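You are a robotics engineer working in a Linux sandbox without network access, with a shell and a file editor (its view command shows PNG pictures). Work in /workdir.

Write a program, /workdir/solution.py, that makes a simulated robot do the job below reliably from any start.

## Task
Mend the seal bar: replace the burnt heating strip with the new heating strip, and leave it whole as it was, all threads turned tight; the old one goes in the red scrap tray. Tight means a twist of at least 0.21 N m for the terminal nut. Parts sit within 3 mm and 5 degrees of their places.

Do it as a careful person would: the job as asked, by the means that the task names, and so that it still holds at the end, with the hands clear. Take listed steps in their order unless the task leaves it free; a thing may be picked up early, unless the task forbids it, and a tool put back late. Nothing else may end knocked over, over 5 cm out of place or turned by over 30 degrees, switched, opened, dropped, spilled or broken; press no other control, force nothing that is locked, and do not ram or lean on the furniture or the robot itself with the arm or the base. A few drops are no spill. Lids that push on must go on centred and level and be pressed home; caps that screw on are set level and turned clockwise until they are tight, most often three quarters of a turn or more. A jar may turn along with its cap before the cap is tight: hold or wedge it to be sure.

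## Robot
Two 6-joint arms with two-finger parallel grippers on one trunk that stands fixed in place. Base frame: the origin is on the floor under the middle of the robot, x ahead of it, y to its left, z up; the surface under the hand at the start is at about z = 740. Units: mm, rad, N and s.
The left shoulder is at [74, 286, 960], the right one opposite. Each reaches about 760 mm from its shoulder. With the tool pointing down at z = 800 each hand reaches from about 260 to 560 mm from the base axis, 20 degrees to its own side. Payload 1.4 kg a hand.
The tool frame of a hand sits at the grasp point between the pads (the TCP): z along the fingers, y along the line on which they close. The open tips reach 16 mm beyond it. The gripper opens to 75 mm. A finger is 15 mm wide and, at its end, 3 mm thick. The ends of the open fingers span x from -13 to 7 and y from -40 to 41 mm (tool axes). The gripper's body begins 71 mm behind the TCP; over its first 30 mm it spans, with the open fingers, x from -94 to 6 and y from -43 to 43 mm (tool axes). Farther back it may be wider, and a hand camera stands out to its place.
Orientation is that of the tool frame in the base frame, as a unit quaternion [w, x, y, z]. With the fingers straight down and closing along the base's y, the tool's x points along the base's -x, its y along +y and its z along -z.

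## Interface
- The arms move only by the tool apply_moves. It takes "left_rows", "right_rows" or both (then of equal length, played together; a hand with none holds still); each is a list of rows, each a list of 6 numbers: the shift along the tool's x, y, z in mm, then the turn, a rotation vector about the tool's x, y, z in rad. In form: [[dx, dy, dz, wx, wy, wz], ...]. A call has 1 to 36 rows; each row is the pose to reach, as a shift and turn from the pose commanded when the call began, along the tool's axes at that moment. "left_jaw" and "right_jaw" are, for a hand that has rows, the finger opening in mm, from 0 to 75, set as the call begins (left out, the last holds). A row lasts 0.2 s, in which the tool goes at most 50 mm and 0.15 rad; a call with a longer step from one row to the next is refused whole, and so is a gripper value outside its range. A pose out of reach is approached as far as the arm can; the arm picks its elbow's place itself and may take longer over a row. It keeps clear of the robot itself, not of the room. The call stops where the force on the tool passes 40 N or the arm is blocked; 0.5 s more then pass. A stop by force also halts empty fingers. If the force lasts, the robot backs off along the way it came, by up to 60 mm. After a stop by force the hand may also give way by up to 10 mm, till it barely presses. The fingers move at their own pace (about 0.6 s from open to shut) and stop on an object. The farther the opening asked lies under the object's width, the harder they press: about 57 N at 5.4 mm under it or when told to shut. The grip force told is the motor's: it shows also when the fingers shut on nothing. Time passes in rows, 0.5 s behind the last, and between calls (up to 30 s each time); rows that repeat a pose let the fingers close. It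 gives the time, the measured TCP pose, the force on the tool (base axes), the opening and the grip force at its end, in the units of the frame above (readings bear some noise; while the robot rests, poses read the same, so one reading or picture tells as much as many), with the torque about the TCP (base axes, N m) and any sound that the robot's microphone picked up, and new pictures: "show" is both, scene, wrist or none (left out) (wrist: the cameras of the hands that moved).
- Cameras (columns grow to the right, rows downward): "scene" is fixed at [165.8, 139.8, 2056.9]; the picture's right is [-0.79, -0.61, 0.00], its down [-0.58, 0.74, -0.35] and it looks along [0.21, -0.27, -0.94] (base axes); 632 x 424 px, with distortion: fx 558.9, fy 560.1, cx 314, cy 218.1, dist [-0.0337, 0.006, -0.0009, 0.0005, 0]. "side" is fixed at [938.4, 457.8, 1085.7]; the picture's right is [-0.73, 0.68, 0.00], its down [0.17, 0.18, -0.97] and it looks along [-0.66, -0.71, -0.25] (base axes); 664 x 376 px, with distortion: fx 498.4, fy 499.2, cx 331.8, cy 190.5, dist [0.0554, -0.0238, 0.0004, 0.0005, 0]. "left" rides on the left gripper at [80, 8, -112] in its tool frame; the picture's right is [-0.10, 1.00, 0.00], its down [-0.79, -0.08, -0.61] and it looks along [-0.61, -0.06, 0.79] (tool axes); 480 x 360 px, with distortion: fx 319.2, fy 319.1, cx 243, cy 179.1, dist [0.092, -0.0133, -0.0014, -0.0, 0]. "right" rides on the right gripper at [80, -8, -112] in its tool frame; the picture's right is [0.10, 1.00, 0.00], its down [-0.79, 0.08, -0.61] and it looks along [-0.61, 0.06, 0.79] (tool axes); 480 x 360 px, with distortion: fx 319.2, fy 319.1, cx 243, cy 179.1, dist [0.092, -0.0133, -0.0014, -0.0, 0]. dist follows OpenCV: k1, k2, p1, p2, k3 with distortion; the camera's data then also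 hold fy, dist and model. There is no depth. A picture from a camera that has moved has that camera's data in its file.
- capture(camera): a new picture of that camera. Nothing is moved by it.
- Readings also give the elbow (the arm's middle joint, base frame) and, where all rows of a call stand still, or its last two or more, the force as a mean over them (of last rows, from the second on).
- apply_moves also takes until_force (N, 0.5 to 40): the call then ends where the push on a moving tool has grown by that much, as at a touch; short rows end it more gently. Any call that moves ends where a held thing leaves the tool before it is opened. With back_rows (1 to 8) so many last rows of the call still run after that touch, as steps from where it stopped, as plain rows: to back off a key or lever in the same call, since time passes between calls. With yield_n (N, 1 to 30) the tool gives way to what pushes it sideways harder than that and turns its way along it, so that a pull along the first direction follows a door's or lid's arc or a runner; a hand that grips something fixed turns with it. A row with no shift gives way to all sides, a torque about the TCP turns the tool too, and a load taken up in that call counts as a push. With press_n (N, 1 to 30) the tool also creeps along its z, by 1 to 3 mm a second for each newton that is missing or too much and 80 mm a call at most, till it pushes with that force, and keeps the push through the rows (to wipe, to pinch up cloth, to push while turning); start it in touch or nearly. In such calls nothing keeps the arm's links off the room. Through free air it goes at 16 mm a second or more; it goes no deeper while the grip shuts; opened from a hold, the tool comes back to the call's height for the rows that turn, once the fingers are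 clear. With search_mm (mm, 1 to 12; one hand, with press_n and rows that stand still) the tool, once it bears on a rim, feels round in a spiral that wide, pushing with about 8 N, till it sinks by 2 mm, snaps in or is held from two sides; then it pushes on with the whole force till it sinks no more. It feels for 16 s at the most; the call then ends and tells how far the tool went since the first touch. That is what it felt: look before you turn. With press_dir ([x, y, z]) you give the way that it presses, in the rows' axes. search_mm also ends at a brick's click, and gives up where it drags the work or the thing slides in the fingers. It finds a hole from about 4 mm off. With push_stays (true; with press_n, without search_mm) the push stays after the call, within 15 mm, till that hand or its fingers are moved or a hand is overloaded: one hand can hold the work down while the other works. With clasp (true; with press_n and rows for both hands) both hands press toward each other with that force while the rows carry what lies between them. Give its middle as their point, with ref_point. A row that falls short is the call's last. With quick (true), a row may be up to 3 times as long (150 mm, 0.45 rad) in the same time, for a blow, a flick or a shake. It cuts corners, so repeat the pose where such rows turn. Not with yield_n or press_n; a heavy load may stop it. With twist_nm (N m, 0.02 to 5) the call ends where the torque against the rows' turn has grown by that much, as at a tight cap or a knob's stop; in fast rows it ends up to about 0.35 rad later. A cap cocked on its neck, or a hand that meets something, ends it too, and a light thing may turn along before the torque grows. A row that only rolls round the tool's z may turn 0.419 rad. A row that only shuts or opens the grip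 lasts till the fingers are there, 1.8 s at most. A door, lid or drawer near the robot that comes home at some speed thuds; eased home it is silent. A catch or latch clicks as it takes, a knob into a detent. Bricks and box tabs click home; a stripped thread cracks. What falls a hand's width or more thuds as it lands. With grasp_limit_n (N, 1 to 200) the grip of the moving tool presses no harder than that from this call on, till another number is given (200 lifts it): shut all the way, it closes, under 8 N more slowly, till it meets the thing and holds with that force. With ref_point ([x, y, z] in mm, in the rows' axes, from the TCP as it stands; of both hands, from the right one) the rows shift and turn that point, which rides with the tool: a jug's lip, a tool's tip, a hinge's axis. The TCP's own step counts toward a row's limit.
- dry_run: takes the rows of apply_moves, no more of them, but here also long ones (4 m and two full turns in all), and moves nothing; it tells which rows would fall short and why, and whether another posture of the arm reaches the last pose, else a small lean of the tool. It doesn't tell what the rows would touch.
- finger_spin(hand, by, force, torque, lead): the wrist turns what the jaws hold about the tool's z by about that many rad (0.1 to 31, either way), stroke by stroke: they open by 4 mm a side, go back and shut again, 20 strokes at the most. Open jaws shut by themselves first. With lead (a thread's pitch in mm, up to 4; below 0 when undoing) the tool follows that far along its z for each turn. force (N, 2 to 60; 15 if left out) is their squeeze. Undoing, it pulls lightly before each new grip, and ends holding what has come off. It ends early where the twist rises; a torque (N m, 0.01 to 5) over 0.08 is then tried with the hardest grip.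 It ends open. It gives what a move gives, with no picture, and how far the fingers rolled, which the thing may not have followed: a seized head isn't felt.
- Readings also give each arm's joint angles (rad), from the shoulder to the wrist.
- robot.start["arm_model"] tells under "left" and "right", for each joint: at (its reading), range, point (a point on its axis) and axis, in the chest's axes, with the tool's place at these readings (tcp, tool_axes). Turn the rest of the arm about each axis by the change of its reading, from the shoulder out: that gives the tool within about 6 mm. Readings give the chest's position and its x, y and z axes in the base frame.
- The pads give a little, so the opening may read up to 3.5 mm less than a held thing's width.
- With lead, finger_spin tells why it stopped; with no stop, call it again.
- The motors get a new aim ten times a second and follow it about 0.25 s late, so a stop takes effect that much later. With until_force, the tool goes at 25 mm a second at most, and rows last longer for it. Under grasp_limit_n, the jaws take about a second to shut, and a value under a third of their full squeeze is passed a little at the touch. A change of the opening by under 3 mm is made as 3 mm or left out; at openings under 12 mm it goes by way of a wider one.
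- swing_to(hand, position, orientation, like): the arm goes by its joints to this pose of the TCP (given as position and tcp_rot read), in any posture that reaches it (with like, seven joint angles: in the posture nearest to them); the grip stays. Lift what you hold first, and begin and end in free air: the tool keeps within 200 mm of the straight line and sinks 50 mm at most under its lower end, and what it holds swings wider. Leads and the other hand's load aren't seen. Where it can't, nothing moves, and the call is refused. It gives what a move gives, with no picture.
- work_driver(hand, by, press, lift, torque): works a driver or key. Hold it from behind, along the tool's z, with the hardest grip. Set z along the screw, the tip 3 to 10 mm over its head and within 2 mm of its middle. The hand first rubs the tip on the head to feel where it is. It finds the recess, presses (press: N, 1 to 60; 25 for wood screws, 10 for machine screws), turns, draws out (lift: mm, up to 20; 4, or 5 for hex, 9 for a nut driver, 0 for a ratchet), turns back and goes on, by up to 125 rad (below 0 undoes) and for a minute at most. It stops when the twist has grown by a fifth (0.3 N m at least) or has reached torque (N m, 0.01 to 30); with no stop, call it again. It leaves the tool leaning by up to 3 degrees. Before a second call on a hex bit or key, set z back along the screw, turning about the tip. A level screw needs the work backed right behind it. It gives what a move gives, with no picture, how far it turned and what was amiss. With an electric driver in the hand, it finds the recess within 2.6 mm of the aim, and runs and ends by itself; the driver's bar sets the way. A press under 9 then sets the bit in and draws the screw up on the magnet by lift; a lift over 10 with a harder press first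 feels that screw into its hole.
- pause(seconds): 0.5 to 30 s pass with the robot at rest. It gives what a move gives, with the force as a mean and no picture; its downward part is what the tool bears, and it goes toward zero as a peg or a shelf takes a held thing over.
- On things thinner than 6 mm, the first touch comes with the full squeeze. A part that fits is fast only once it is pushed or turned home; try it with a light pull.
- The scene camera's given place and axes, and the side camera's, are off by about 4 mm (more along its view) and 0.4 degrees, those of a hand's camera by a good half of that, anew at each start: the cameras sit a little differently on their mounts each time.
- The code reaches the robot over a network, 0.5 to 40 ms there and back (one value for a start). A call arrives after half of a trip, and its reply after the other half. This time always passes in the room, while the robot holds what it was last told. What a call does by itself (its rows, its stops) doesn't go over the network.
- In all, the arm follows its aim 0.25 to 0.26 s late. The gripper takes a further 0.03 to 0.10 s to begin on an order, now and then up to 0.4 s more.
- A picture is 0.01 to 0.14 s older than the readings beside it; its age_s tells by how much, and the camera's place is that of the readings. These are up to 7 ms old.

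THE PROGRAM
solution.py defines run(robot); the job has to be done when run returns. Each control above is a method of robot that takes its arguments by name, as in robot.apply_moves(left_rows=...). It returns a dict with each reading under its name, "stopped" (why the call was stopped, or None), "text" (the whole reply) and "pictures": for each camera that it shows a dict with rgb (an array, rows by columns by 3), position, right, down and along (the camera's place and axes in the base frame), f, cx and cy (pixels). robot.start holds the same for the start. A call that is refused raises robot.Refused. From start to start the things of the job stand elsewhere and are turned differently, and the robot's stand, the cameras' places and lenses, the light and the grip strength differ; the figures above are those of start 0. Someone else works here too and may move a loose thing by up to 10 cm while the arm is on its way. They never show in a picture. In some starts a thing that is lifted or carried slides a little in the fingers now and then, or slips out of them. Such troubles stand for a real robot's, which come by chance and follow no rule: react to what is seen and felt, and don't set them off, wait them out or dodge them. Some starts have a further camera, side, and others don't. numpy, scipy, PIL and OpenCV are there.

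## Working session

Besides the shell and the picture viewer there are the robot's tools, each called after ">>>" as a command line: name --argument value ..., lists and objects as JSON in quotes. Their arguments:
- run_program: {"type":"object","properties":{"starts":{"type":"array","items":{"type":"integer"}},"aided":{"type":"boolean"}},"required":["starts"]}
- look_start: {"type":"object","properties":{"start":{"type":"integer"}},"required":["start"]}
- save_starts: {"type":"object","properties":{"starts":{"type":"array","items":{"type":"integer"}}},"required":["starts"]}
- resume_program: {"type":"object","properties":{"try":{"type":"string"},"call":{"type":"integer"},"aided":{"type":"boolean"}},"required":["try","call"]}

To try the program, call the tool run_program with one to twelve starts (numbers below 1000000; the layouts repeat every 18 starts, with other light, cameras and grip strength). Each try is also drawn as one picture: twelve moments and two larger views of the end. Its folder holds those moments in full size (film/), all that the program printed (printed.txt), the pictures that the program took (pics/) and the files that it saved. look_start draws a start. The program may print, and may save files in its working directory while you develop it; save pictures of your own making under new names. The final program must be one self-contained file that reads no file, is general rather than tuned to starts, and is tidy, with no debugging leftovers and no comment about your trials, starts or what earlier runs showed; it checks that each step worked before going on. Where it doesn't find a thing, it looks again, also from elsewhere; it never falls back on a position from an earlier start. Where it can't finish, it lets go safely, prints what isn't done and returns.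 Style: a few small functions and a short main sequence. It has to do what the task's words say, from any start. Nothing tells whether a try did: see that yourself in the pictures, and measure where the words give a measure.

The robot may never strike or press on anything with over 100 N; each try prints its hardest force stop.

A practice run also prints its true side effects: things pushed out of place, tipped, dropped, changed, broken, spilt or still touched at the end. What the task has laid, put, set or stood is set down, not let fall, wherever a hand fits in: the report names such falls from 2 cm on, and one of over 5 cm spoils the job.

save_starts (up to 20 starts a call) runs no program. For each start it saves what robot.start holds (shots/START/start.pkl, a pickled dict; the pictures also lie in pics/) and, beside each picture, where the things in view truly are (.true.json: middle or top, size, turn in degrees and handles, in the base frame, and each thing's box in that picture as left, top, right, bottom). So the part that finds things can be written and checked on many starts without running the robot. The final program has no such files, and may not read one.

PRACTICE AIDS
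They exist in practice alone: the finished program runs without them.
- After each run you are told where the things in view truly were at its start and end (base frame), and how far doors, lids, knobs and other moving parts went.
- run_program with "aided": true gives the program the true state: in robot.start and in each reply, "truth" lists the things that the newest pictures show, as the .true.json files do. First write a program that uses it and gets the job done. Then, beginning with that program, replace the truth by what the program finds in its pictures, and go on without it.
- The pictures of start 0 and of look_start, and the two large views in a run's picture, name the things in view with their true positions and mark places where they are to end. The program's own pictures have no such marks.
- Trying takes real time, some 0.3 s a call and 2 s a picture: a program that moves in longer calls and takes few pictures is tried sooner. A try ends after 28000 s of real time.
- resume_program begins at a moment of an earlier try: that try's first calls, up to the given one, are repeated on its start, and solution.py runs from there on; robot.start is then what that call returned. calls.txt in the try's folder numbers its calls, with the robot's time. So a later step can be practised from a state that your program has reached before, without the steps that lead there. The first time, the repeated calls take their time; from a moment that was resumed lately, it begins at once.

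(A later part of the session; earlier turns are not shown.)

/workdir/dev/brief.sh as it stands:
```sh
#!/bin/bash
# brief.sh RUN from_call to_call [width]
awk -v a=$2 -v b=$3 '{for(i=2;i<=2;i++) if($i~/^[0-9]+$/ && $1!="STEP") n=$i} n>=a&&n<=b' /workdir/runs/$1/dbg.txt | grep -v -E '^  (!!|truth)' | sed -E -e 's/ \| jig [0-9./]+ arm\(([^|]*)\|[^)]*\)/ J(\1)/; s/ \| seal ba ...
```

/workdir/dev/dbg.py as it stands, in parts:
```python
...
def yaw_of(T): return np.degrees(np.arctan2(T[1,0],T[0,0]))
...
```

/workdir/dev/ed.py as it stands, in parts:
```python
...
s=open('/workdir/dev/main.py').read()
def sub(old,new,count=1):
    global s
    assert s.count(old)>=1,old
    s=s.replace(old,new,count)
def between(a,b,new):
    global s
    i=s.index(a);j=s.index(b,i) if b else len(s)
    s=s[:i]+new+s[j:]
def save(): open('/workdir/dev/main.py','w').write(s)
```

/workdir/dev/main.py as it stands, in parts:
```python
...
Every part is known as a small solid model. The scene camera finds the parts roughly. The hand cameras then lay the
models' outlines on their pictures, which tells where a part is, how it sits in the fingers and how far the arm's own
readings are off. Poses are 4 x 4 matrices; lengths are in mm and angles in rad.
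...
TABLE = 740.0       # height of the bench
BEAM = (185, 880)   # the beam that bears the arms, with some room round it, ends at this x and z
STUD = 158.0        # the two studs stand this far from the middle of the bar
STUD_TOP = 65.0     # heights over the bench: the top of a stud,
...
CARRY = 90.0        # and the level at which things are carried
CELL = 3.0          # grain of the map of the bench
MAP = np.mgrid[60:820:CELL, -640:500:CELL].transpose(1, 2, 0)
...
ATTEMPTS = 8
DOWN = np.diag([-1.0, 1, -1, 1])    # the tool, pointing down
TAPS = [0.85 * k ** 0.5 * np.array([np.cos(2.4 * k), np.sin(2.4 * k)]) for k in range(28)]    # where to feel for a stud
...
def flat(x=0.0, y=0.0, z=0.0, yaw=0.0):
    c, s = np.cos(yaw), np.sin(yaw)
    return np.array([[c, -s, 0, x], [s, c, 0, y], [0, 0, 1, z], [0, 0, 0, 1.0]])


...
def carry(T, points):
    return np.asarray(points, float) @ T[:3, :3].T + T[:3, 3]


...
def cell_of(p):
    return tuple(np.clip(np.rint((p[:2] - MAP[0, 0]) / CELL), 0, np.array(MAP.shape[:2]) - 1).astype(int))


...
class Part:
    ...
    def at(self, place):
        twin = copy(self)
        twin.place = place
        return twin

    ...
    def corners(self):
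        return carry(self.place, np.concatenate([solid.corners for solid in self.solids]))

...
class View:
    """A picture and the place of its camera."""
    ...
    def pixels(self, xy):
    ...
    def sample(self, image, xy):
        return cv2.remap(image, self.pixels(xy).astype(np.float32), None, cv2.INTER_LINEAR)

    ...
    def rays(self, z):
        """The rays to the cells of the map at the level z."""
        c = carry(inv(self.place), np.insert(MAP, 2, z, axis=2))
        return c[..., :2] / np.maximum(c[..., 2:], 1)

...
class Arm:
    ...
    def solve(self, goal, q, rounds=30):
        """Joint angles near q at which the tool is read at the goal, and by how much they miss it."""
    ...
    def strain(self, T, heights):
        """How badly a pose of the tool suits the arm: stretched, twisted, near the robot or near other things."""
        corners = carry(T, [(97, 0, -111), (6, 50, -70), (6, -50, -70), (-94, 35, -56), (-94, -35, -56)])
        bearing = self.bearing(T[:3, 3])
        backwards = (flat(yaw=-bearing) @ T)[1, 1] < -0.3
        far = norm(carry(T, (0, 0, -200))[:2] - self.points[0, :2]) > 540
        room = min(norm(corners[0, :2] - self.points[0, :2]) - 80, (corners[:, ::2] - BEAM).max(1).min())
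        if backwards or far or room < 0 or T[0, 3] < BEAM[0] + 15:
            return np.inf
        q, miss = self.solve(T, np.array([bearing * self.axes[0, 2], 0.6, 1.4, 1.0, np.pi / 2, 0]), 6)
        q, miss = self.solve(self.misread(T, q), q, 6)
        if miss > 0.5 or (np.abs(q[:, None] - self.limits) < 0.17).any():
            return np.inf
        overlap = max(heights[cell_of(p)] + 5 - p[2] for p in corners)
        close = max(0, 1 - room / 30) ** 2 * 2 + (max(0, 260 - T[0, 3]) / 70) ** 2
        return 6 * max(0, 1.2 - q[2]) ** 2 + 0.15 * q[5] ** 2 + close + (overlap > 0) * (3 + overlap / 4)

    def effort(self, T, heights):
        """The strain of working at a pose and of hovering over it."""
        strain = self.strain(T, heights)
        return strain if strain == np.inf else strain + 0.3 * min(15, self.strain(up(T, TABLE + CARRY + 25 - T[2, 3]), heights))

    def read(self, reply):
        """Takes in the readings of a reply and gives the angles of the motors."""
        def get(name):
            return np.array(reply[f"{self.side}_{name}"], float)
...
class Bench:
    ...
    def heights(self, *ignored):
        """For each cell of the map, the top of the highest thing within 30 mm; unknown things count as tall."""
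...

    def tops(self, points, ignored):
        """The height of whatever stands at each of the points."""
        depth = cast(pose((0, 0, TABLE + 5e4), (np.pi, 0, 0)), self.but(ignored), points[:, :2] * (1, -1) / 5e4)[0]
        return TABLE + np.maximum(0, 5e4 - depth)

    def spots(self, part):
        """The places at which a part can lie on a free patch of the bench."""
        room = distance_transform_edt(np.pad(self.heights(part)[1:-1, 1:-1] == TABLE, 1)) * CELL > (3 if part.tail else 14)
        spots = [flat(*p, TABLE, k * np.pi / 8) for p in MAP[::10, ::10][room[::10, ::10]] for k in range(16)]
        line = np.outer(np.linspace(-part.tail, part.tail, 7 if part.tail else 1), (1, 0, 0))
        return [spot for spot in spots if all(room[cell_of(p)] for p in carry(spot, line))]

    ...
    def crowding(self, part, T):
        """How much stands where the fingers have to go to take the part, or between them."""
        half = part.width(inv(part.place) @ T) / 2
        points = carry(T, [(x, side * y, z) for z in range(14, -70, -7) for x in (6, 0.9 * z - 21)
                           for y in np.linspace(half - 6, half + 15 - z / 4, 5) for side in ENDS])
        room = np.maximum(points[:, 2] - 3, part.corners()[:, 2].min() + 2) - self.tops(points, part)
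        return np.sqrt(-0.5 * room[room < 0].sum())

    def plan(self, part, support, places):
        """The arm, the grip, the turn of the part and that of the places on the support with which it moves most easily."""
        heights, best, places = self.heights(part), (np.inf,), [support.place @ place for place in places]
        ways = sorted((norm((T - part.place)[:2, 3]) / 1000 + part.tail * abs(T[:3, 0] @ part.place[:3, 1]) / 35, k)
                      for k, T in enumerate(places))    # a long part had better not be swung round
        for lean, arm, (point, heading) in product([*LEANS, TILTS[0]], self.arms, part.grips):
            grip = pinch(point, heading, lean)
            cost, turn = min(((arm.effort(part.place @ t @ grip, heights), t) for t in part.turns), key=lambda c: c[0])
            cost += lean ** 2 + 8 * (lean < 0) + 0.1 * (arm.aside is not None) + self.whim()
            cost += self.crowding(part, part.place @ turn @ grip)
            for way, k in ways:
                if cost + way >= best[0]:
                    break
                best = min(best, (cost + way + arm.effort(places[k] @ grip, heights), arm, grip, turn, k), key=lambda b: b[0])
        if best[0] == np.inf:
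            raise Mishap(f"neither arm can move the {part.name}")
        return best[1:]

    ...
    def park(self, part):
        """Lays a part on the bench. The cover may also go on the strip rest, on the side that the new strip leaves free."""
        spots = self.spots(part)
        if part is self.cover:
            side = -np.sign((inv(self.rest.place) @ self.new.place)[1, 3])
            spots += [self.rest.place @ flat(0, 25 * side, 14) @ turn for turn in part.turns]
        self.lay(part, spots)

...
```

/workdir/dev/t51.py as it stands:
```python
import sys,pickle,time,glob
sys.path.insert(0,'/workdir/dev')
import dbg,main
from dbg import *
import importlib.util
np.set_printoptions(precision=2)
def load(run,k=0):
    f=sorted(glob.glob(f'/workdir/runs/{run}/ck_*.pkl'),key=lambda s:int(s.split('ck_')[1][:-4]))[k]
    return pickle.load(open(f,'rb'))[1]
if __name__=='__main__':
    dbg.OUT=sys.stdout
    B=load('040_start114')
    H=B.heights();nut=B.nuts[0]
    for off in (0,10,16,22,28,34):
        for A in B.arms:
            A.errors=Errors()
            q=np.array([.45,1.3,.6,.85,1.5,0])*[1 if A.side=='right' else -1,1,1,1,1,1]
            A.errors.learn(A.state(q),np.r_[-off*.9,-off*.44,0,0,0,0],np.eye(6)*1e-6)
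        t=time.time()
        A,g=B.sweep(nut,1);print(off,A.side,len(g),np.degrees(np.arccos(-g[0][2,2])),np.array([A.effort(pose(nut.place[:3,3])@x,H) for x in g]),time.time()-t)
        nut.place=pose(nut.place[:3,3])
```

```bash
cd /workdir/dev; sed -n 200,262p main.py; cat > t64.py <<'E'
from t51 import *
log=pickle.load(open('/workdir/runs/044_start147/log.pkl','rb'))
r=[l for l in log if 'scene' in l['r'].get('pictures',{})]
print([l['n'] for l in r])
ims=[]
for l in (r[0],r[-1]):
    v=View(l['r']['pictures']['scene'])
    for z in (858,):
        G=np.mgrid[-100:400:1.0,-700:-100:1.0].transpose(1,2,0)
        P=carry(inv(v.place),np.c_[G.reshape(-1,2),np.full(G[...,0].size,z)]);px=v.pixels(P[:,:2]/P[:,2:]).reshape(*G.shape).astype(np.float32)
        im=cv2.remap((255*(v.rgb/255)**.6).astype(np.uint8)[...,::-1],px[...,0],px[...,1],cv2.INTER_CUBIC).copy()
        for x in range(-100,400,100): cv2.line(im,(0,x+100),(600,x+100),(0,255,255));cv2.putText(im,str(x),(2,x+112),0,.4,(0,255,255))
        for y in range(-700,-100,100): cv2.line(im,(y+700,0),(y+700,500),(0,255,255));cv2.putText(im,str(y),(y+702,490),0,.4,(0,255,255))
        ims.append(im)
cv2.imwrite('/workdir/view/beam_end.png',np.hstack(ims))
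E
python3 t64.py
```

```text
        return self.at(motion @ self.place)

    def corners(self):
        return carry(self.place, np.concatenate([solid.corners for solid in self.solids]))

    def width(self, grip):
        return norm(self.span * grip[:2, 1])

    def resting(self, place, level):
        """The place, raised or lowered till the part touches the level."""
        return up(place, level - self.at(place).corners()[:, 2].min())

    def fallen(self):
        return self.astray or self.place[2, 2] < 0.999


# ---------------------------------------------------------------- seeing

class View:
    """A picture and the place of its camera."""

    def __init__(self, pic, place=None):
        self.pic, self.rgb, self.f, self.slopes = pic, pic["rgb"].astype(np.float32), pic["f"], {}
        axes = Rotation.from_matrix(np.column_stack([pic["right"], pic["down"], pic["along"]])).as_matrix()
        self.place = pose(pic["position"], axes) if place is None else place

    def pixels(self, xy):
        k1, k2, p1, p2, k3 = self.pic.get("dist", np.zeros(5))
        x, y = xy[..., 0], xy[..., 1]
        r2 = np.minimum(x * x + y * y, 1.5)
        k = 1 + r2 * (k1 + r2 * (k2 + r2 * k3))
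        u = x * k + 2 * p1 * x * y + p2 * (r2 + 2 * x * x)
        v = y * k + 2 * p2 * x * y + p1 * (r2 + 2 * y * y)
        return np.stack([self.f * u + self.pic["cx"], self.pic.get("fy", self.f) * v + self.pic["cy"]], -1)

    def shows(self, xy):
        px = self.pixels(xy)
        return ((px > 3) & (px < np.array(self.rgb.shape[1::-1]) - 4)).all(-1)

    def sample(self, image, xy):
        return cv2.remap(image, self.pixels(xy).astype(np.float32), None, cv2.INTER_LINEAR)

    def slope(self, blur):
        """The colour gradients along columns and rows, relative to the brightness round about."""
        if blur not in self.slopes:
            smooth = cv2.GaussianBlur(self.rgb, (0, 0), blur)
            level = cv2.GaussianBlur(self.rgb, (0, 0), 3 + 1.5 * blur) + 0.18 * self.rgb.mean()
            gain = 2.5 * np.hypot(blur, 1.0) / 8
            self.slopes[blur] = [cv2.Sobel(smooth, cv2.CV_32F, *d) * gain / level for d in ((1, 0), (0, 1))]
        return self.slopes[blur]

    def rays(self, z):
        """The rays to the cells of the map at the level z."""
        c = carry(inv(self.place), np.insert(MAP, 2, z, axis=2))
        return c[..., :2] / np.maximum(c[..., 2:], 1)

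    def from_above(self, z):
        """The picture laid out on the map at the level z, in tones relative to the bench's green; nan where unseen."""
        rgb, shown = self.sample(cv2.GaussianBlur(self.rgb, (0, 0), 0.7), self.rays(z)), self.shows(self.rays(z))
        greenness = 3 * rgb[..., 1] - 2 * rgb[..., 0] - rgb[..., 2]
        bench = np.median(rgb[shown & (greenness >= np.percentile(greenness[shown], 80))], axis=0)
        return np.where(shown[..., None], tone(rgb * np.divide(GREEN, bench)) - tone(GREEN), np.nan)

[0, 3, 202, 292]
```

View /workdir/view/beam_end.png

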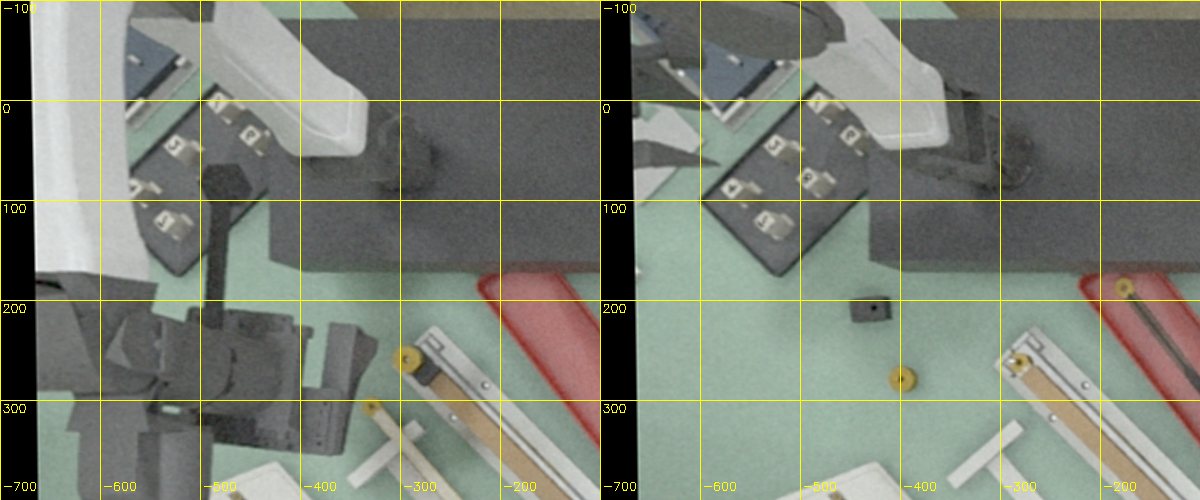

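```bash
cd /workdir/dev; python3 - <<'E'
from ed import *
sub("BEAM = (185, 880)   # the beam that bears the arms, with some room round it, ends at this x and z\n","")
sub("DOWN = np.diag(","BEAM = (185, 455, 880)    # the beam that bears the arms, with some room round it, ends at this x, y and z\nDOWN = np.diag(")
between("        room = min(norm(corners[0, :2]","        q, miss = self.solve(T, np.array([bearing","""        room = min(norm(corners[0, :2] - self.points[0, :2]) - 80, (np.abs(corners) - BEAM).max(1).min())
        ahead = (np.abs(T[:3, 3]) - BEAM)[:2].max()
        if backwards or far or room < 0 or ahead < 10:
            return np.inf
""")
sub("(max(0, 260 - T[0, 3]) / 70) ** 2","(max(0, 75 - ahead) / 70) ** 2")
save()
E
grep -n "BEAM" main.py; cat ed.py; cat > t65.py <<'E'
from t51 import *
import os
from multiprocessing import Pool
dbg.OUT=open('/dev/null','w');dbg.R=type('X',(),dict(n=0))
def ck(run,k):
    for f in glob.glob(f'/workdir/runs/{run}/ck_*.pkl'):
        kk,B=pickle.load(open(f,'rb'))
        if kk==k: return B
def one(run):
    rng=np.random.default_rng(1);out=[]
    B=ck(run,9)
    for part in B.clamps+B.nuts:
        home=part.place;res=[];bad=[]
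        H=B.heights(part);free=distance_transform_edt(H>TABLE)*CELL<12
        for t in range(200):
            a=rng.uniform(0,6.3);d=rng.uniform(50,100)
            P=flat(d*np.cos(a),d*np.sin(a))@home@flat(yaw=rng.uniform(-.5,.5))
            if not all(free[cell_of(p)] for p in carry(P,[(0,0,0),(10,0,0)])): continue
            part.place=P;seats=[part.seat@t for t in part.turns]
            try:
                A,g,turn,k=B.plan(part,B.bar,seats);T=P@turn@g;c=A.effort(T,H)+B.crowding(part,T);res.append('%d'%min(9,c))
                if c>6: bad.append('(%d %d %d)%.0f'%(*P[:2,3],yaw_of(P),c))
            except Mishap:
                try:
                    A,g=B.plan(part.at(B.bar.place@part.seat),B.bar,seats)[:2]
                    sp=[s for s in B.spots(part) if A.effort(s@g,H)<2]
                    B.plan(part,B.jig,[inv(B.jig.place)@s for s in sp]);res.append('r')
                except Mishap: res.append('X');bad.append('(%d %d %d)X'%(*P[:2,3],yaw_of(P)))
            if len(res)>=10: break
        out.append('%s %s %s %4.0f %s %s'%(run,part.name[-4:],home[:2,3].round(),yaw_of(home),''.join(res),' '.join(bad)))
        part.place=B.bar.place@part.seat;B.mounted.append(part)
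    return '\n'.join(out)
if __name__=='__main__':
    with Pool(2) as p:
        for o in p.imap(one,[os.path.basename(d) for d in sorted(glob.glob('/workdir/runs/%s_*'%sys.argv[1]))]): print(o,flush=True)
E
OMP_NUM_THREADS=1 OPENBLAS_NUM_THREADS=1 timeout 570 python3 t65.py 044
```

```text
34:BEAM = (185, 455, 880)    # the beam that bears the arms, with some room round it, ends at this x, y and z
515:        room = min(norm(corners[0, :2] - self.points[0, :2]) - 80, (np.abs(corners) - BEAM).max(1).min())
516:        ahead = (np.abs(T[:3, 3]) - BEAM)[:2].max()
1001:            way = max(0, BEAM[0] + 15 - carry(goal, (-arm.load.tail, 0, 0))[0]) / max(goal[0, 0], 0.5)
"tiny editing helpers for main.py"
s=open('/workdir/dev/main.py').read()
def sub(old,new,count=1):
    global s
    assert s.count(old)>=1,old
    s=s.replace(old,new,count)
def between(a,b,new):
    global s
    i=s.index(a);j=s.index(b,i) if b else len(s)
    s=s[:i]+new+s[j:]
def save(): open('/workdir/dev/main.py','w').write(s)
044_start140 lamp [ 450. -252.] -179 0000900000 (464 -331 -154)11
044_start140 lamp [ 331. -309.]    0 0000000000 
044_start140  nut [570. 140.]  -23 0000000000 
044_start140  nut [ 360. -249.]   -1 0000000000 
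044_start141 lamp [ 511. -250.]  157 0040006000 (498 -331 152)7
044_start141 lamp [ 362. -371.]  -23 0100000000 
044_start141  nut [ 571. -189.]  -22 0000000000 
044_start141  nut [ 418. -340.]    0 0000000000 
044_start142 lamp [ 271. -430.]  113 00r0r7r060 (285 -509 136)7 (285 -487 129)7
044_start142 lamp [ 238. -550.]  -90 8788888868 (298 -621 -91)8 (229 -500 -81)8 (221 -640 -102)8 (255 -470 -72)9 (294 -593 -84)8 (282 -633 -80)8 (239 -461 -106)9 (264 -596 -70)8 (272 -491 -100)7 (216 -605 -95)8
044_start142  nut [540. -39.]   23 0000000000 
044_start142  nut [ 329. -401.]   22 0000000000 
044_start143 lamp [510.  83.] -135 809905969X (572 62 -139)9 (595 97 -132)21 (466 160 -145)13 (593 63 -132)15 (499 139 -107)7 (583 101 -137)16 (585 113 -114)X
044_start143 lamp [ 301. -461.]  -45 4460000060 (355 -387 -34)7 (384 -447 -20)7
044_start143  nut [564. -72.]   22 0000000600 (619 -131 40)6
044_start143  nut [ 300. -401.]  -44 0010000001 
044_start144 lamp [ 390. -399.]  159 0040003100 
044_start144 lamp [ 268. -459.]  -67 0200000000 
044_start144  nut [ 603. -312.]   -2 0000001000 
044_start144  nut [ 300. -399.]  -47 0000000000 
044_start145 lamp [630. -68.] -157 X01000XXX9 (716 -52 -154)X (704 -48 -159)X (706 -36 -136)X (684 5 -146)X (644 -125 -139)13
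044_start145 lamp [ 270. -248.]   68 0010000007 (227 -183 50)7
044_start145  nut [569. 139.]    1 0010000000 
044_start145  nut [ 300. -341.]  -47 0000100002 
044_start147 lamp [ 570. -101.] -158 0004100031 
044_start147 lamp [ 271. -521.]  -67 7960808806 (218 -556 -47)8 (195 -526 -52)14 (325 -448 -56)7 (332 -592 -68)8 (327 -533 -68)8 (327 -564 -62)8 (297 -567 -48)7
044_start147  nut [512. -13.]   22 0000000000 
044_start147  nut [ 271. -458.]  -68 0029000000 (181 -461 -79)26
044_start149 lamp [ 419. -131.]   23 0000000000 
044_start149 lamp [420. 351.]    1 0377030070 (412 400 9)8 (437 430 18)8 (422 438 -15)8
044_start149  nut [ 359. -131.]   22 0000000000 
044_start149  nut [359. 349.]   22 0000000000 
044_start150 lamp [ 601. -338.]  179 0000000900 (688 -293 -178)14
044_start150 lamp [ 299. -249.]   23 r00r8r0r77 (285 -172 25)8 (287 -171 40)8 (291 -185 41)8
044_start150  nut [ 632. -282.]   -2 0000000000 
044_start150  nut [ 328. -310.]   -3 8000000000 (254 -337 -23)8
044_start154 lamp [ 421. -282.]    0 0000000000 
044_start154 lamp [328. 172.]  -23 0000050005 
044_start154  nut [ 509. -220.]   -2 0000000000 
044_start154  nut [391. 201.]  -24 1000000000 
044_start156 lamp [ 450. -310.]    0 0000000070 (464 -388 24)8
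044_start156 lamp [512. 231.]    5 8608008030 (565 303 15)9 (530 281 25)7 (529 311 22)8 (513 319 -11)8
044_start156  nut [ 507. -281.]   -0 0000000000 
044_start156  nut [450. 200.]  -23 0000000000 
044_start157 lamp [450.  80.] -112 5040940999 (525 111 -92)11 (441 129 -103)11 (467 159 -94)14 (532 92 -88)11
044_start157 lamp [ 301. -430.]  -45 0070070000 (280 -485 -50)8 (289 -512 -48)8
044_start157  nut [515.  50.]   43 0000000000 
044_start157  nut [ 329. -367.]  -22 0000000000 
```

```bash
cd /workdir/dev; python3 - <<'E'
from ed import *
sub('''    def tops(self, points, ignored):''','''    def cramped(self):
        """For each cell of the map, the share of its surroundings that is taken up by other things or hard to reach."""
        reach = np.min([norm(MAP - arm.points[0, :2], axis=2) for arm in self.arms], axis=0)
        hard = np.pad((self.heights() > TABLE + CARRY)[1:-1, 1:-1], 1, constant_values=True) | (abs(reach - 390) > 190)
        return cv2.GaussianBlur(np.float32(hard), (0, 0), 70 / CELL, borderType=cv2.BORDER_REPLICATE)

    def tops(self, points, ignored):''')
between("        heights, best, places = self.heights(part)","        for lean, arm, (point, heading)",'''        def awkward(T):    # a long part had better not be swung round
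            way, swing = norm((T - part.place)[:2, 3]), abs(T[:3, 0] @ part.place[:3, 1])
            return way / 1000 + (part.tail * swing / 35 if part.tail else 5 * cramped[cell_of(T[:3, 3])])

        heights, cramped, places = self.heights(part), self.cramped(), [support.place @ place for place in places]
        best, ways = (np.inf,), sorted((awkward(T), k) for k, T in enumerate(places))
''')
save()
E
cat > t66.py <<'E'
from t65 import *
import t65
def two(run):
    B=ck(run,1);B.arms=ck(run,9).arms
    def transfer(part,support,places):
        t=time.time();A,g,turn,k=B.plan(part,support,places);part.place=support.place@places[k];B.mounted=[p for p in B.mounted if p is not part]
        info.append('%s %s%.0f %.1fs'%(part.name[-4:],A.side[0],np.degrees(np.arccos(-g[2,2])),time.time()-t))
    info=[];B.transfer=transfer
    for p in B.nuts+B.clamps+[B.cover]: B.park(p)
    v=B.at_first[0];im=v.sample((255*(v.rgb/255)**.7).astype(np.uint8)[...,::-1],v.rays(TABLE)).copy()
    im=cv2.resize(im,None,fx=1.5,fy=1.5)
    for p,c in zip(B.nuts+B.clamps+[B.cover],[(0,255,255),(0,160,255),(255,0,0),(255,0,255),(0,0,0)]):
        cv2.polylines(im,[cv2.convexHull(np.int32([np.array(cell_of(x)[::-1])*1.5 for x in p.corners()]))],True,c,2)
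    B.cover.place=B.bar.place@B.cover.seat;B.new.place=B.bar.place@B.new.seat
    t65.ck=lambda *a:B
    o=one(run);t65.ck=ck
    return run+' '+' | '.join(info)+'\n'+o.replace(run,' '),im
if __name__=='__main__':
    ims=[]
    with Pool(2) as p:
        for o,im in p.imap(two,[os.path.basename(d) for d in sorted(glob.glob('/workdir/runs/%s_*'%sys.argv[1]))]): print(o,flush=True);ims.append(im)
    cv2.imwrite('/workdir/view/park_%s.png'%sys.argv[2],np.vstack([np.hstack(ims[i:i+3]) for i in range(0,12,3)]))
E
OMP_NUM_THREADS=1 OPENBLAS_NUM_THREADS=1 timeout 570 python3 t66.py 044 a
```

```text
044_start140  nut r38 0.7s |  nut r0 0.5s | lamp r38 0.5s | lamp r0 0.3s | over r22 0.3s
  lamp [510. 140.] -135 5590060070 (466 218 -146)10 (594 120 -132)7 (585 171 -114)8
  lamp [ 360. -490.]  -45 0000000000 
   nut [ 390. -250.]   23 0000000000 
   nut [ 360. -310.]   23 0000000000 
044_start141  nut r38 0.6s |  nut r0 0.6s | lamp r38 0.4s | lamp r0 0.4s | over r22 0.3s
  lamp [ 510. -250.]  158 0004000600 (498 -331 153)7
  lamp [ 390. -430.]  -23 0000000000 
   nut [ 450. -310.]  -23 0000000000 
   nut [ 390. -370.]  -23 0000000000 
044_start142  nut r22 0.9s |  nut r0 0.5s | lamp r12 0.7s | lamp r12 1.6s | over r0 0.2s
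  lamp [ 270. -430.]  112 00r0r7r060 (284 -509 136)7 (284 -487 129)7
  lamp [ 240. -550.]  -90 8786888688 (301 -620 -91)8 (232 -500 -81)8 (223 -640 -102)8 (257 -469 -72)7 (284 -632 -80)8 (242 -461 -106)9 (266 -595 -71)8 (275 -490 -100)7 (219 -605 -95)8 (304 -499 -96)9
   nut [540. -40.]   23 0000000000 
   nut [ 330. -400.]   23 0000000000 
044_start143  nut r22 1.0s |  nut r0 0.5s | lamp r22 0.3s | lamp r0 0.2s | over r0 0.2s
  lamp [ 330. -550.]  135 r000000003 
  lamp [ 270. -490.]  -68 9020000000 (194 -495 -53)14
   nut [ 330. -490.]  -45 0000000000 
   nut [ 330. -430.]  -45 0000000000 
044_start144  nut r30 0.4s |  nut r0 0.4s | lamp r30 0.6s | lamp r0 0.2s | over r0 0.2s
  lamp [ 300. -490.]  112 900310r930 (202 -498 92)11 (314 -569 136)10
  lamp [ 270. -400.]  -67 0902000030 (194 -405 -53)11
   nut [ 390. -400.]  -45 0000000000 
   nut [ 330. -430.]    0 0000001000 
044_start145  nut l30 0.5s |  nut r0 0.5s | lamp r38 0.5s | lamp r0 0.3s | over r22 0.2s
  lamp [ 360. -370.]  158 r002r010r0 
  lamp [ 330. -430.]  -45 0130000000 
   nut [540. 170.]   23 0400000400 
   nut [ 330. -490.]  -45 0000000000 
044_start147  nut r30 1.1s |  nut r0 0.3s | lamp r30 0.7s | lamp r0 0.4s | over r0 0.2s
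  lamp [480.  50.] -135 9059009019 (382 41 -155)12 (425 65 -140)10 (564 30 -132)11 (555 81 -114)16
  lamp [ 270. -550.]  -67 7760808880 (217 -585 -48)8 (194 -555 -53)8 (324 -476 -56)7 (331 -620 -69)8 (326 -562 -68)8 (326 -592 -62)8 (352 -537 -43)8
   nut [510. -10.]   23 0000000000 
   nut [ 270. -490.]  -67 0000110000 
044_start149  nut r0 0.7s |  nut l0 0.4s | lamp r0 0.4s | lamp l0 0.3s | over r30 0.3s
  lamp [ 360. -130.]   23 0000072007 (343 -220 10)8 (339 -185 16)8
  lamp [360. 350.]   23 0089070303 (317 414 5)9 (286 389 19)12 (311 404 14)7
   nut [ 420. -130.]   23 0000000000 
   nut [420. 350.]    0 0000000002 
044_start150  nut r45 0.4s |  nut r0 0.4s | lamp r45 0.3s | lamp r0 0.2s | over r22 0.2s
  lamp [ 420. -490.]  158 9000909900 (322 -498 137)19 (365 -474 151)18 (364 -496 164)18 (434 -569 -178)19
  lamp [ 360. -400.]  -23 0100700000 (343 -490 -34)8
   nut [ 420. -430.]  -23 0000000000 
   nut [ 360. -340.]    0 0007000000 (270 -344 -11)8
044_start154  nut r0 0.4s |  nut l0 0.5s | lamp r0 0.3s | lamp l0 0.3s | over l22 0.2s
  lamp [ 480. -250.]    0 0000000030 
  lamp [360. 200.]  -23 0100000000 
   nut [ 420. -280.]    0 0000000000 
   nut [420. 200.]  -23 0000000030 
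044_start156  nut r12 0.4s |  nut l12 0.4s | lamp r12 0.3s | lamp l12 0.3s | over r22 0.7s
  lamp [ 540. -280.]    0 0000000000 
  lamp [510. 230.]    0 0800803041 (527 310 17)8 (512 318 -16)8
   nut [ 480. -280.]    0 0000000000 
   nut [420. 170.]  -23 0070720070 (367 232 -29)7 (321 173 -34)7 (351 227 -16)7
044_start157  nut r30 0.3s |  nut r12 0.5s | lamp r30 0.3s | lamp r0 0.3s | over r22 0.2s
  lamp [510.  50.] -135 9990050595 (596 65 -132)9 (466 128 -146)14 (455 65 -140)10 (585 81 -114)11
  lamp [ 300. -370.]  -45 0000000034 
   nut [ 360. -370.]  -23 0000000000 
   nut [ 330. -430.]  -23 0000000000 
```

View /workdir/view/park_a.png

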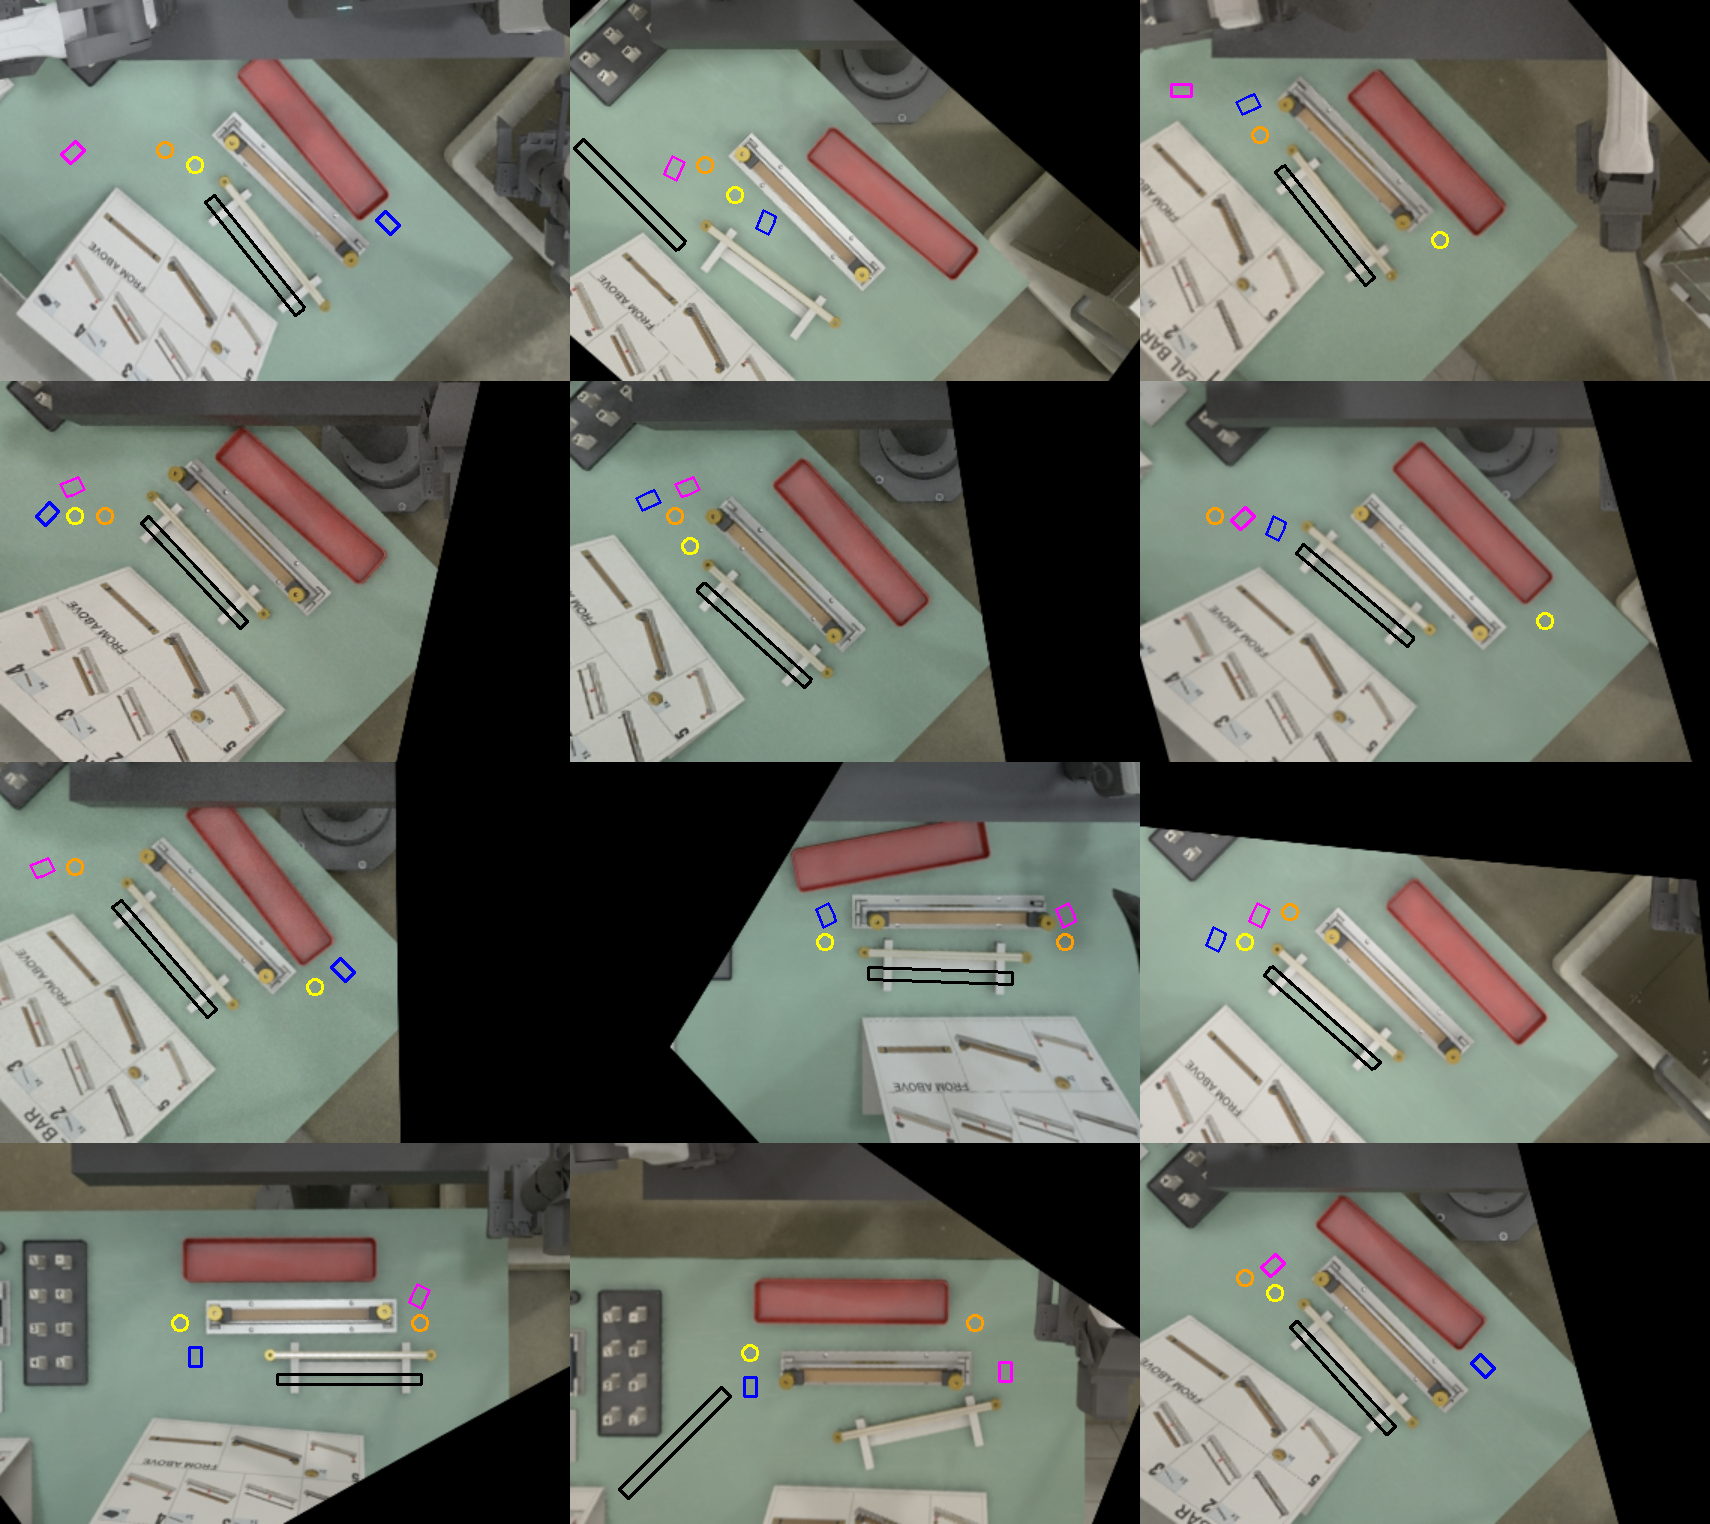

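```bash
cd /workdir/dev; python3 - <<'E'
from ed import *
sub("return way / 1000 + (part.tail * swing / 35 if part.tail else 5 * cramped[cell_of(T[:3, 3])])","return way / 1000 + (part.tail * swing / 35 if part.tail else 2 * cramped[cell_of(T[:3, 3])])")
save()
E
OMP_NUM_THREADS=1 OPENBLAS_NUM_THREADS=1 timeout 570 python3 t66.py 044 b | cut -c1-90
```

```text
044_start140  nut l30 0.4s |  nut r0 0.5s | lamp r38 0.7s | lamp r0 0.3s | over r22 0.2s
  lamp [ 420. -250.]  180 9000000000 (322 -258 159)10
  lamp [ 360. -310.]   23 0600800060 (343 -400 10)7 (442 -297 46)8 (339 -365 16)7
   nut [510. 140.]   23 0900000300 (467 204 5)9
   nut [ 360. -250.]   -0 0000000000 
044_start141  nut r38 0.6s |  nut r0 0.3s | lamp r38 0.2s | lamp r0 0.2s | over r22 0.2s
  lamp [ 540. -220.]  158 0000000000 
  lamp [ 390. -400.]  -23 0000000000 
   nut [ 480. -280.]   22 0000000000 
   nut [ 420. -340.]    0 0000000000 
044_start142  nut r22 0.8s |  nut r0 0.3s | lamp r12 0.5s | lamp r12 0.9s | over r0 0.1s
  lamp [ 270. -430.]  112 00r0r7r060 (284 -509 136)7 (284 -487 129)7
  lamp [ 240. -550.]  -90 8786888688 (301 -620 -91)8 (232 -500 -81)8 (223 -640 -102)8 (257
   nut [540. -40.]   23 0000000000 
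   nut [ 330. -400.]   23 0000000000 
044_start143  nut r22 0.8s |  nut r0 0.4s | lamp r38 0.5s | lamp r0 0.3s | over r0 0.1s
  lamp [510.  80.] -135 809955909X (572 60 -139)9 (596 95 -132)21 (466 158 -146)13 (594 60
  lamp [ 270. -490.]  -68 4902000000 (194 -495 -53)14
   nut [ 330. -490.]  -45 0000000000 
   nut [ 330. -430.]  -45 0000000000 
044_start144  nut r30 0.3s |  nut r0 0.3s | lamp r30 0.8s | lamp r0 0.2s | over r0 0.1s
  lamp [ 330. -490.]  135 r0r0009r00 (277 -525 154)10
  lamp [ 270. -430.]  -67 200000000X (227 -365 -84)X
   nut [ 390. -400.]  -45 0000000000 
   nut [ 330. -430.]    0 0000100000 
044_start145  nut l30 0.3s |  nut r0 0.7s | lamp r38 0.4s | lamp r0 0.3s | over r22 0.1s
  lamp [ 360. -370.]  158 r002r010r0 
  lamp [ 330. -520.]  -45 0000007000 (313 -610 -57)8
   nut [540. 170.]   23 4000004000 
   nut [ 330. -460.]  -45 1000000000 
044_start147  nut r30 1.2s |  nut r0 0.3s | lamp r30 0.7s | lamp r0 0.2s | over r0 0.1s
  lamp [480.  50.] -135 9059009019 (382 41 -155)12 (425 65 -140)10 (564 30 -132)11 (555 81
  lamp [ 270. -550.]  -67 7760808880 (217 -585 -48)8 (194 -555 -53)8 (324 -476 -56)7 (331 
   nut [510. -10.]   23 0000000000 
   nut [ 270. -490.]  -67 0000110000 
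044_start149  nut r0 0.6s |  nut l0 0.4s | lamp r0 0.3s | lamp l12 0.3s | over r30 0.2s
  lamp [ 360. -130.]   23 0000072007 (343 -220 10)8 (339 -185 16)8
  lamp [450. 320.]    0 0003000000 
   nut [ 420. -130.]   23 0000000000 
   nut [390. 350.]    0 0000000000 
044_start150  nut r45 0.6s |  nut r0 0.3s | lamp r45 0.3s | lamp r0 0.2s | over r22 0.2s
  lamp [ 420. -490.]  158 9000909900 (322 -498 137)19 (365 -474 151)18 (364 -496 164)18 (4
  lamp [ 360. -400.]  -23 0100700000 (343 -490 -34)8
   nut [ 420. -430.]  -23 0000000000 
   nut [ 360. -340.]    0 0007000000 (270 -344 -11)8
044_start154  nut r0 0.4s |  nut l0 0.4s | lamp r0 0.2s | lamp l0 0.2s | over l22 0.2s
  lamp [ 480. -250.]    0 0000000030 
  lamp [360. 200.]  -23 0100000000 
   nut [ 420. -280.]    0 0000000000 
   nut [420. 200.]  -23 0000000030 
044_start156  nut r12 0.4s |  nut l12 0.4s | lamp r0 0.4s | lamp l12 0.3s | over r0 0.4s
  lamp [ 420. -310.]    0 7000000700 (322 -318 -20)8 (434 -389 23)8
  lamp [510. 230.]    0 8008008030 (564 303 10)9 (527 310 17)8 (512 318 -16)8
   nut [ 480. -280.]    0 0000000000 
   nut [420. 170.]  -23 0000070720 (367 232 -29)7 (321 173 -34)7
044_start157  nut r30 0.4s |  nut r0 0.3s | lamp r30 0.4s | lamp r12 0.4s | over r22 0.1s
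  lamp [ 420. -370.]  180 1000090000 (434 -449 -156)10
  lamp [ 330. -430.]  -23 6000000000 (313 -520 -34)7
   nut [510.  50.]   45 0000000000 
   nut [ 360. -370.]  -23 0000000000 
```

```bash
cd /workdir; dev/brief.sh 044_start140 380 475 170; echo; dev/brief.sh 044_start154 46 60 200
```

```text
 move 380 l (0.8 0.8 0.7|-0.2 0.1 0.4) F [-5.7 1.4 0.1] M 0.05 jaw 26.7
 move 381 l (0.3 -0.5 -1.4|-0.1 -0.1 -0.2) F [-8.1 6.8 -0.2] M -0.08 jaw 39.8
 move 382 l (0.9 0.3 0.1|-0.1 0.1 0.4) F [-7.6 1.6 -0.7] M 0.05 jaw 26.0
 move 383 l (-0.6 -0.7 -1.1|-0.2 -0.0 -0.3) F [-7.4 6.3 -0.5] M -0.03 jaw 40.0
 move 384 l (0.7 -0.2 -0.1|-0.2 0.3 0.6) F [-8.7 1.8 -1.5] M 0.10 jaw 26.7
 move 385 l (0.3 -0.2 -1.9|0.1 -0.2 -0) F [-6.7 5.8 -0.2] M -0.02 jaw 39.8
 move 386 l (-1.1 0.5 0.4|-0.2 0.0 22.2) F [ 3.6 -0.8 1.8] M -0.06 jaw 26.2
 look 393 J(-0.6 -0.9 -2.2)| terminal 0.70 0.2 -0.5 0.1 0.0° | end clamp 0.77 -0.0 -0.1 0.0 -0.1°
 MISHAP 393 the clamp has turned under the nut tighten<persist
 move 394 l F [-0.9 0.1 -0.3] M -0.02 jaw 44.1
 look 396 J(0.1 0.7 -0.2) | terminal 0.77 0.6 0.4 -0.4 0.0°
 look 398 | jig 0.59/0.65/0.00 unclear | terminal 0.79 0.5 -0.3 0.1 0.0°
 look 400 J(-1.3 0.0 -2.4)| terminal 0.78 -0.8 -0.7 -0.9 0.0°
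 look 402 J(-0.2 -1.4 1)| terminal 0.69 -0.2 -0.4 -0.9 0.0°
 move 403 l (-1.5 1.4 -6.8|0.4 0.8 -0.2) F [-0.1 -0.4 0.4] M 0.00 jaw 44.1
 face left lean 38 19
 move 404 l (-2.3 0.8 -6.7|0.3 0.8 0.4) F [-6.6 5.8 0.3] M -0.11 jaw 26.3
 look 406 J(-0.4 -2.0 0.4) | terminal 0.68 -0.9 1.4 0.5 0.0°
 plan 0.8s right lean 38 grip [ 8.8 -0. 15.3] to [547.6 52.8 780. ] -134
 look 411 J(-1.4 1.0 0.2)| end clamp 0.73 0.2 0.1 -0.0 0.0°
 look 413 J(0.2 0.1 1.1)| end clamp 0.74 0.2 0.1 0.0 -0.0°
 move 414 r (-0.8 -0.8 -0.7|-0.2 0.0 0.1) F [2.1 1.9 0.8] M 0.06 jaw 42.1
 look 418 J(-0.0 0.2 -0.2)| end clamp 0.66 0.1 0.1 0.0 0.0°
 look 423 J(-0.3 0.6 -1.4)| terminal 0.78 0.8 -0.5 -0.4 -0.0°
 look 425 | jig 0.85/0.00 unclear | terminal 0.79 0.4 -0.0 -0.9 -0.0°
 look 427 J(-0.6 0.0 -1.2)| terminal 0.73 0.0 0.7 0.3 -0.0°
 look 429 J(1.1 -0.1 1.7) | terminal 0.67 -0.4 0.3 -0.5 -0.0°
 move 430 l (-0.7 0.4 -0.3|0.2 0.2 -0.2) F [ 4.8 -3.5 0. ] M 0.01 jaw 44.2
 face left lean 38 19
 move 431 l (-1.6 -1.8 -2.2|-0.1 0.1 17.2) F [4.3 0. 1.5] M -0.04 jaw 26.2
 look 440 J(-0.8 -0.2 -0.9)| terminal 0.66 -0.0 -0.9 -0.4 0.0° | end clamp 0.79 -0.1 -0.6 0.0 -0.2°
 MISHAP 440 the clamp has turned under the nut tighten<persist
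 move 441 l F [-1.5 -0.3 -0.8] M 0.04 jaw 44.2
 fingers 0.86 (0.0 0.0 0.2|0.0 0.0 -0)
 look 444 J(3.6 16.8 -4.1)
 look 446 J(-3.1 -5.7 -1)| terminal 0.82 0.1 0.1 0.0 0.0°
 look 448 J(-0.9 -1.7 -0.7)| terminal 0.79 0.6 0.1 -1.0 -0.0°
 look 450 J(0.9 2.1 -1.1)| terminal 0.82 -0.6 -0.5 -1.4 0.0°
 look 452 J(0.2 -0.3 0.2)| terminal 0.75 -0.0 -0.3 -1.2 -0.0°
 move 453 l (-0.6 0.1 -2.0|0.4 0.3 0.1) F [0.3 0.5 2.2] M -0.03 jaw 44.2
 face left lean 30 17
 move 454 l (-2.9 1.6 -6.4|0.4 0.6 -0.1) F [-4.4 5.3 0.1] M -0.10 jaw 26.6
 look 456 J(1.0 -1.5 0.8)| terminal 0.77 -0.4 0.1 0.2 0.0°
 plan 0.1s right lean 45 grip [ 9.9 -0. 14.9] to [547.1 53.7 780. ] -134
 fingers 0.90 (0.0 0.0 0.1|-0.0 0.0 0)
 look 461 J(10.0 -14.5 -0.6)
 look 463 J(-5.8 4.6 -2.2)| end clamp 0.79 0.5 0.7 0.0 0.0°
 look 465 J(1.2 -2.5 -0.2)| end clamp 0.70 0.4 0.6 -0.0 0.0°
 move 466 r (-0.6 -1.4 -3.0|-0.3 0.1 0.4) F [-1.1 -0.6 2.3] M -0.04 jaw 42.6
 look 470 J(1.0 -1.9 -1.4)| end clamp 0.76 0.2 0.3 0.0 0.1°
 look 475 J(-2.7 1.6 -5.2)| terminal 0.77 0.2 -0.3 -0.4 0.0°

 move 46 r (0.7 0.1 1.0|-0.2 0.0 -0.3) F [2.5 0.4 0.4] M -0.03 jaw 26.4
 move 47 r (0.1 -0.5 0.1|0.1 -0.0 -0) F [ 5. 1. -1.2] M 0.06 jaw 39.6
 move 48 r (0.4 -0.3 1.5|-0.4 -0.1 -0.1) F [3.4 1.6 0.8] M -0.03 jaw 26.8
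 move 49 r (0.6 0.2 -0.2|0.1 0.1 0) F [ 5.7 0.9 -0.7] M 0.04 jaw 39.8
 move 50 r (0.5 0.4 1.3|-0.0 0.0 -0.1) F [3.2 2.2 1.3] M -0.07 jaw 26.4
 look 52 J(0.0 -0.6 -0.8)| terminal 0.73 -0.1 1.0 -2.0 -0.0°
 MISHAP 52 the nut has not come up unscrew<take_off<persist
 move 53 r F [-0.2 -1.4 -1.2] M 0.00 jaw 44.2
 look 55 J(-0.1 -0.5 -0.2)| terminal 0.77 -0.2 0.0 -0.5 -0.0°
 look 57 J(-0.1 0.5 0.2)| terminal 0.82 0.5 -0.5 0.9 -0.0°
 look 59 J(-0.1 0.2 0.1)| terminal 0.77 -0.1 -0.6 1.0 0.0°
```

```bash
cd /workdir/dev; cat > t67.py <<'E'
from t51 import *
import os,re
for d in sorted(glob.glob('/workdir/runs/%s_*'%sys.argv[1])):
    txt=open(d+'/dbg.txt').read();st={int(k):int(n) for k,n in re.findall(r'STEP (\d+) .* n=(\d+)',txt)}
    if 14 not in st: continue
    log=pickle.load(open(d+'/log.pkl','rb'));B=load(os.path.basename(d),-1)
    for c,(a,b) in zip(B.clamps,((st[10],st[13]),(st[11],9999))):
        o=[];lastv=None
        for l in log:
            if a<=l['n']<=b and l['r'].get('pictures'):
                ts=[t for t in l['r'].get('truth',[]) if t['name']=='end clamp' and norm(np.array(t['centre'][:2])-c.place[:2,3])<30]
                if ts:
                    v=(ts[0]['yaw']+22.5)%45-22.5
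                    if v!=lastv: o.append('%d(s%d):%+.0f'%(l['n'],max(k for k in st if st[k]<l['n']),v));lastv=v
        print(d[-3:],' '.join(o))
E
python3 t67.py 044
```

```text
140 300(s9):+0 393(s12):-13 406(s12):-12 418(s12):+5 470(s12):+0
140 324(s10):+1 343(s11):+0 418(s12):+1 496(s12):+0 515(s13):+2
141 287(s9):+0
141 312(s10):+0 391(s12):+1 469(s14):+0
142 308(s9):+0 348(s11):-1 351(s11):-2
142 330(s10):+0 348(s11):-1 415(s13):+0 418(s13):-1
143 277(s9):+0 315(s11):-1
143 298(s10):+0
144 285(s9):+0
144 312(s10):+0 398(s13):-1
145 359(s9):+1 452(s12):+0
145 380(s10):+0 471(s13):+2
149 284(s9):+0
149 312(s10):+0 382(s12):-1
150 321(s9):+0 456(s12):-14 481(s12):+1
150 347(s10):+0 456(s12):+1 570(s14):+0
154 333(s9):+0 385(s11):-2
154 364(s10):+0 436(s12):-1
156 297(s9):+0 396(s12):+5 409(s12):+6 419(s12):+0
156 320(s10):-1 396(s12):-17 460(s13):-16 536(s14):+1
157 293(s9):+0 347(s11):+1
157 330(s10):+1 402(s12):+0
```

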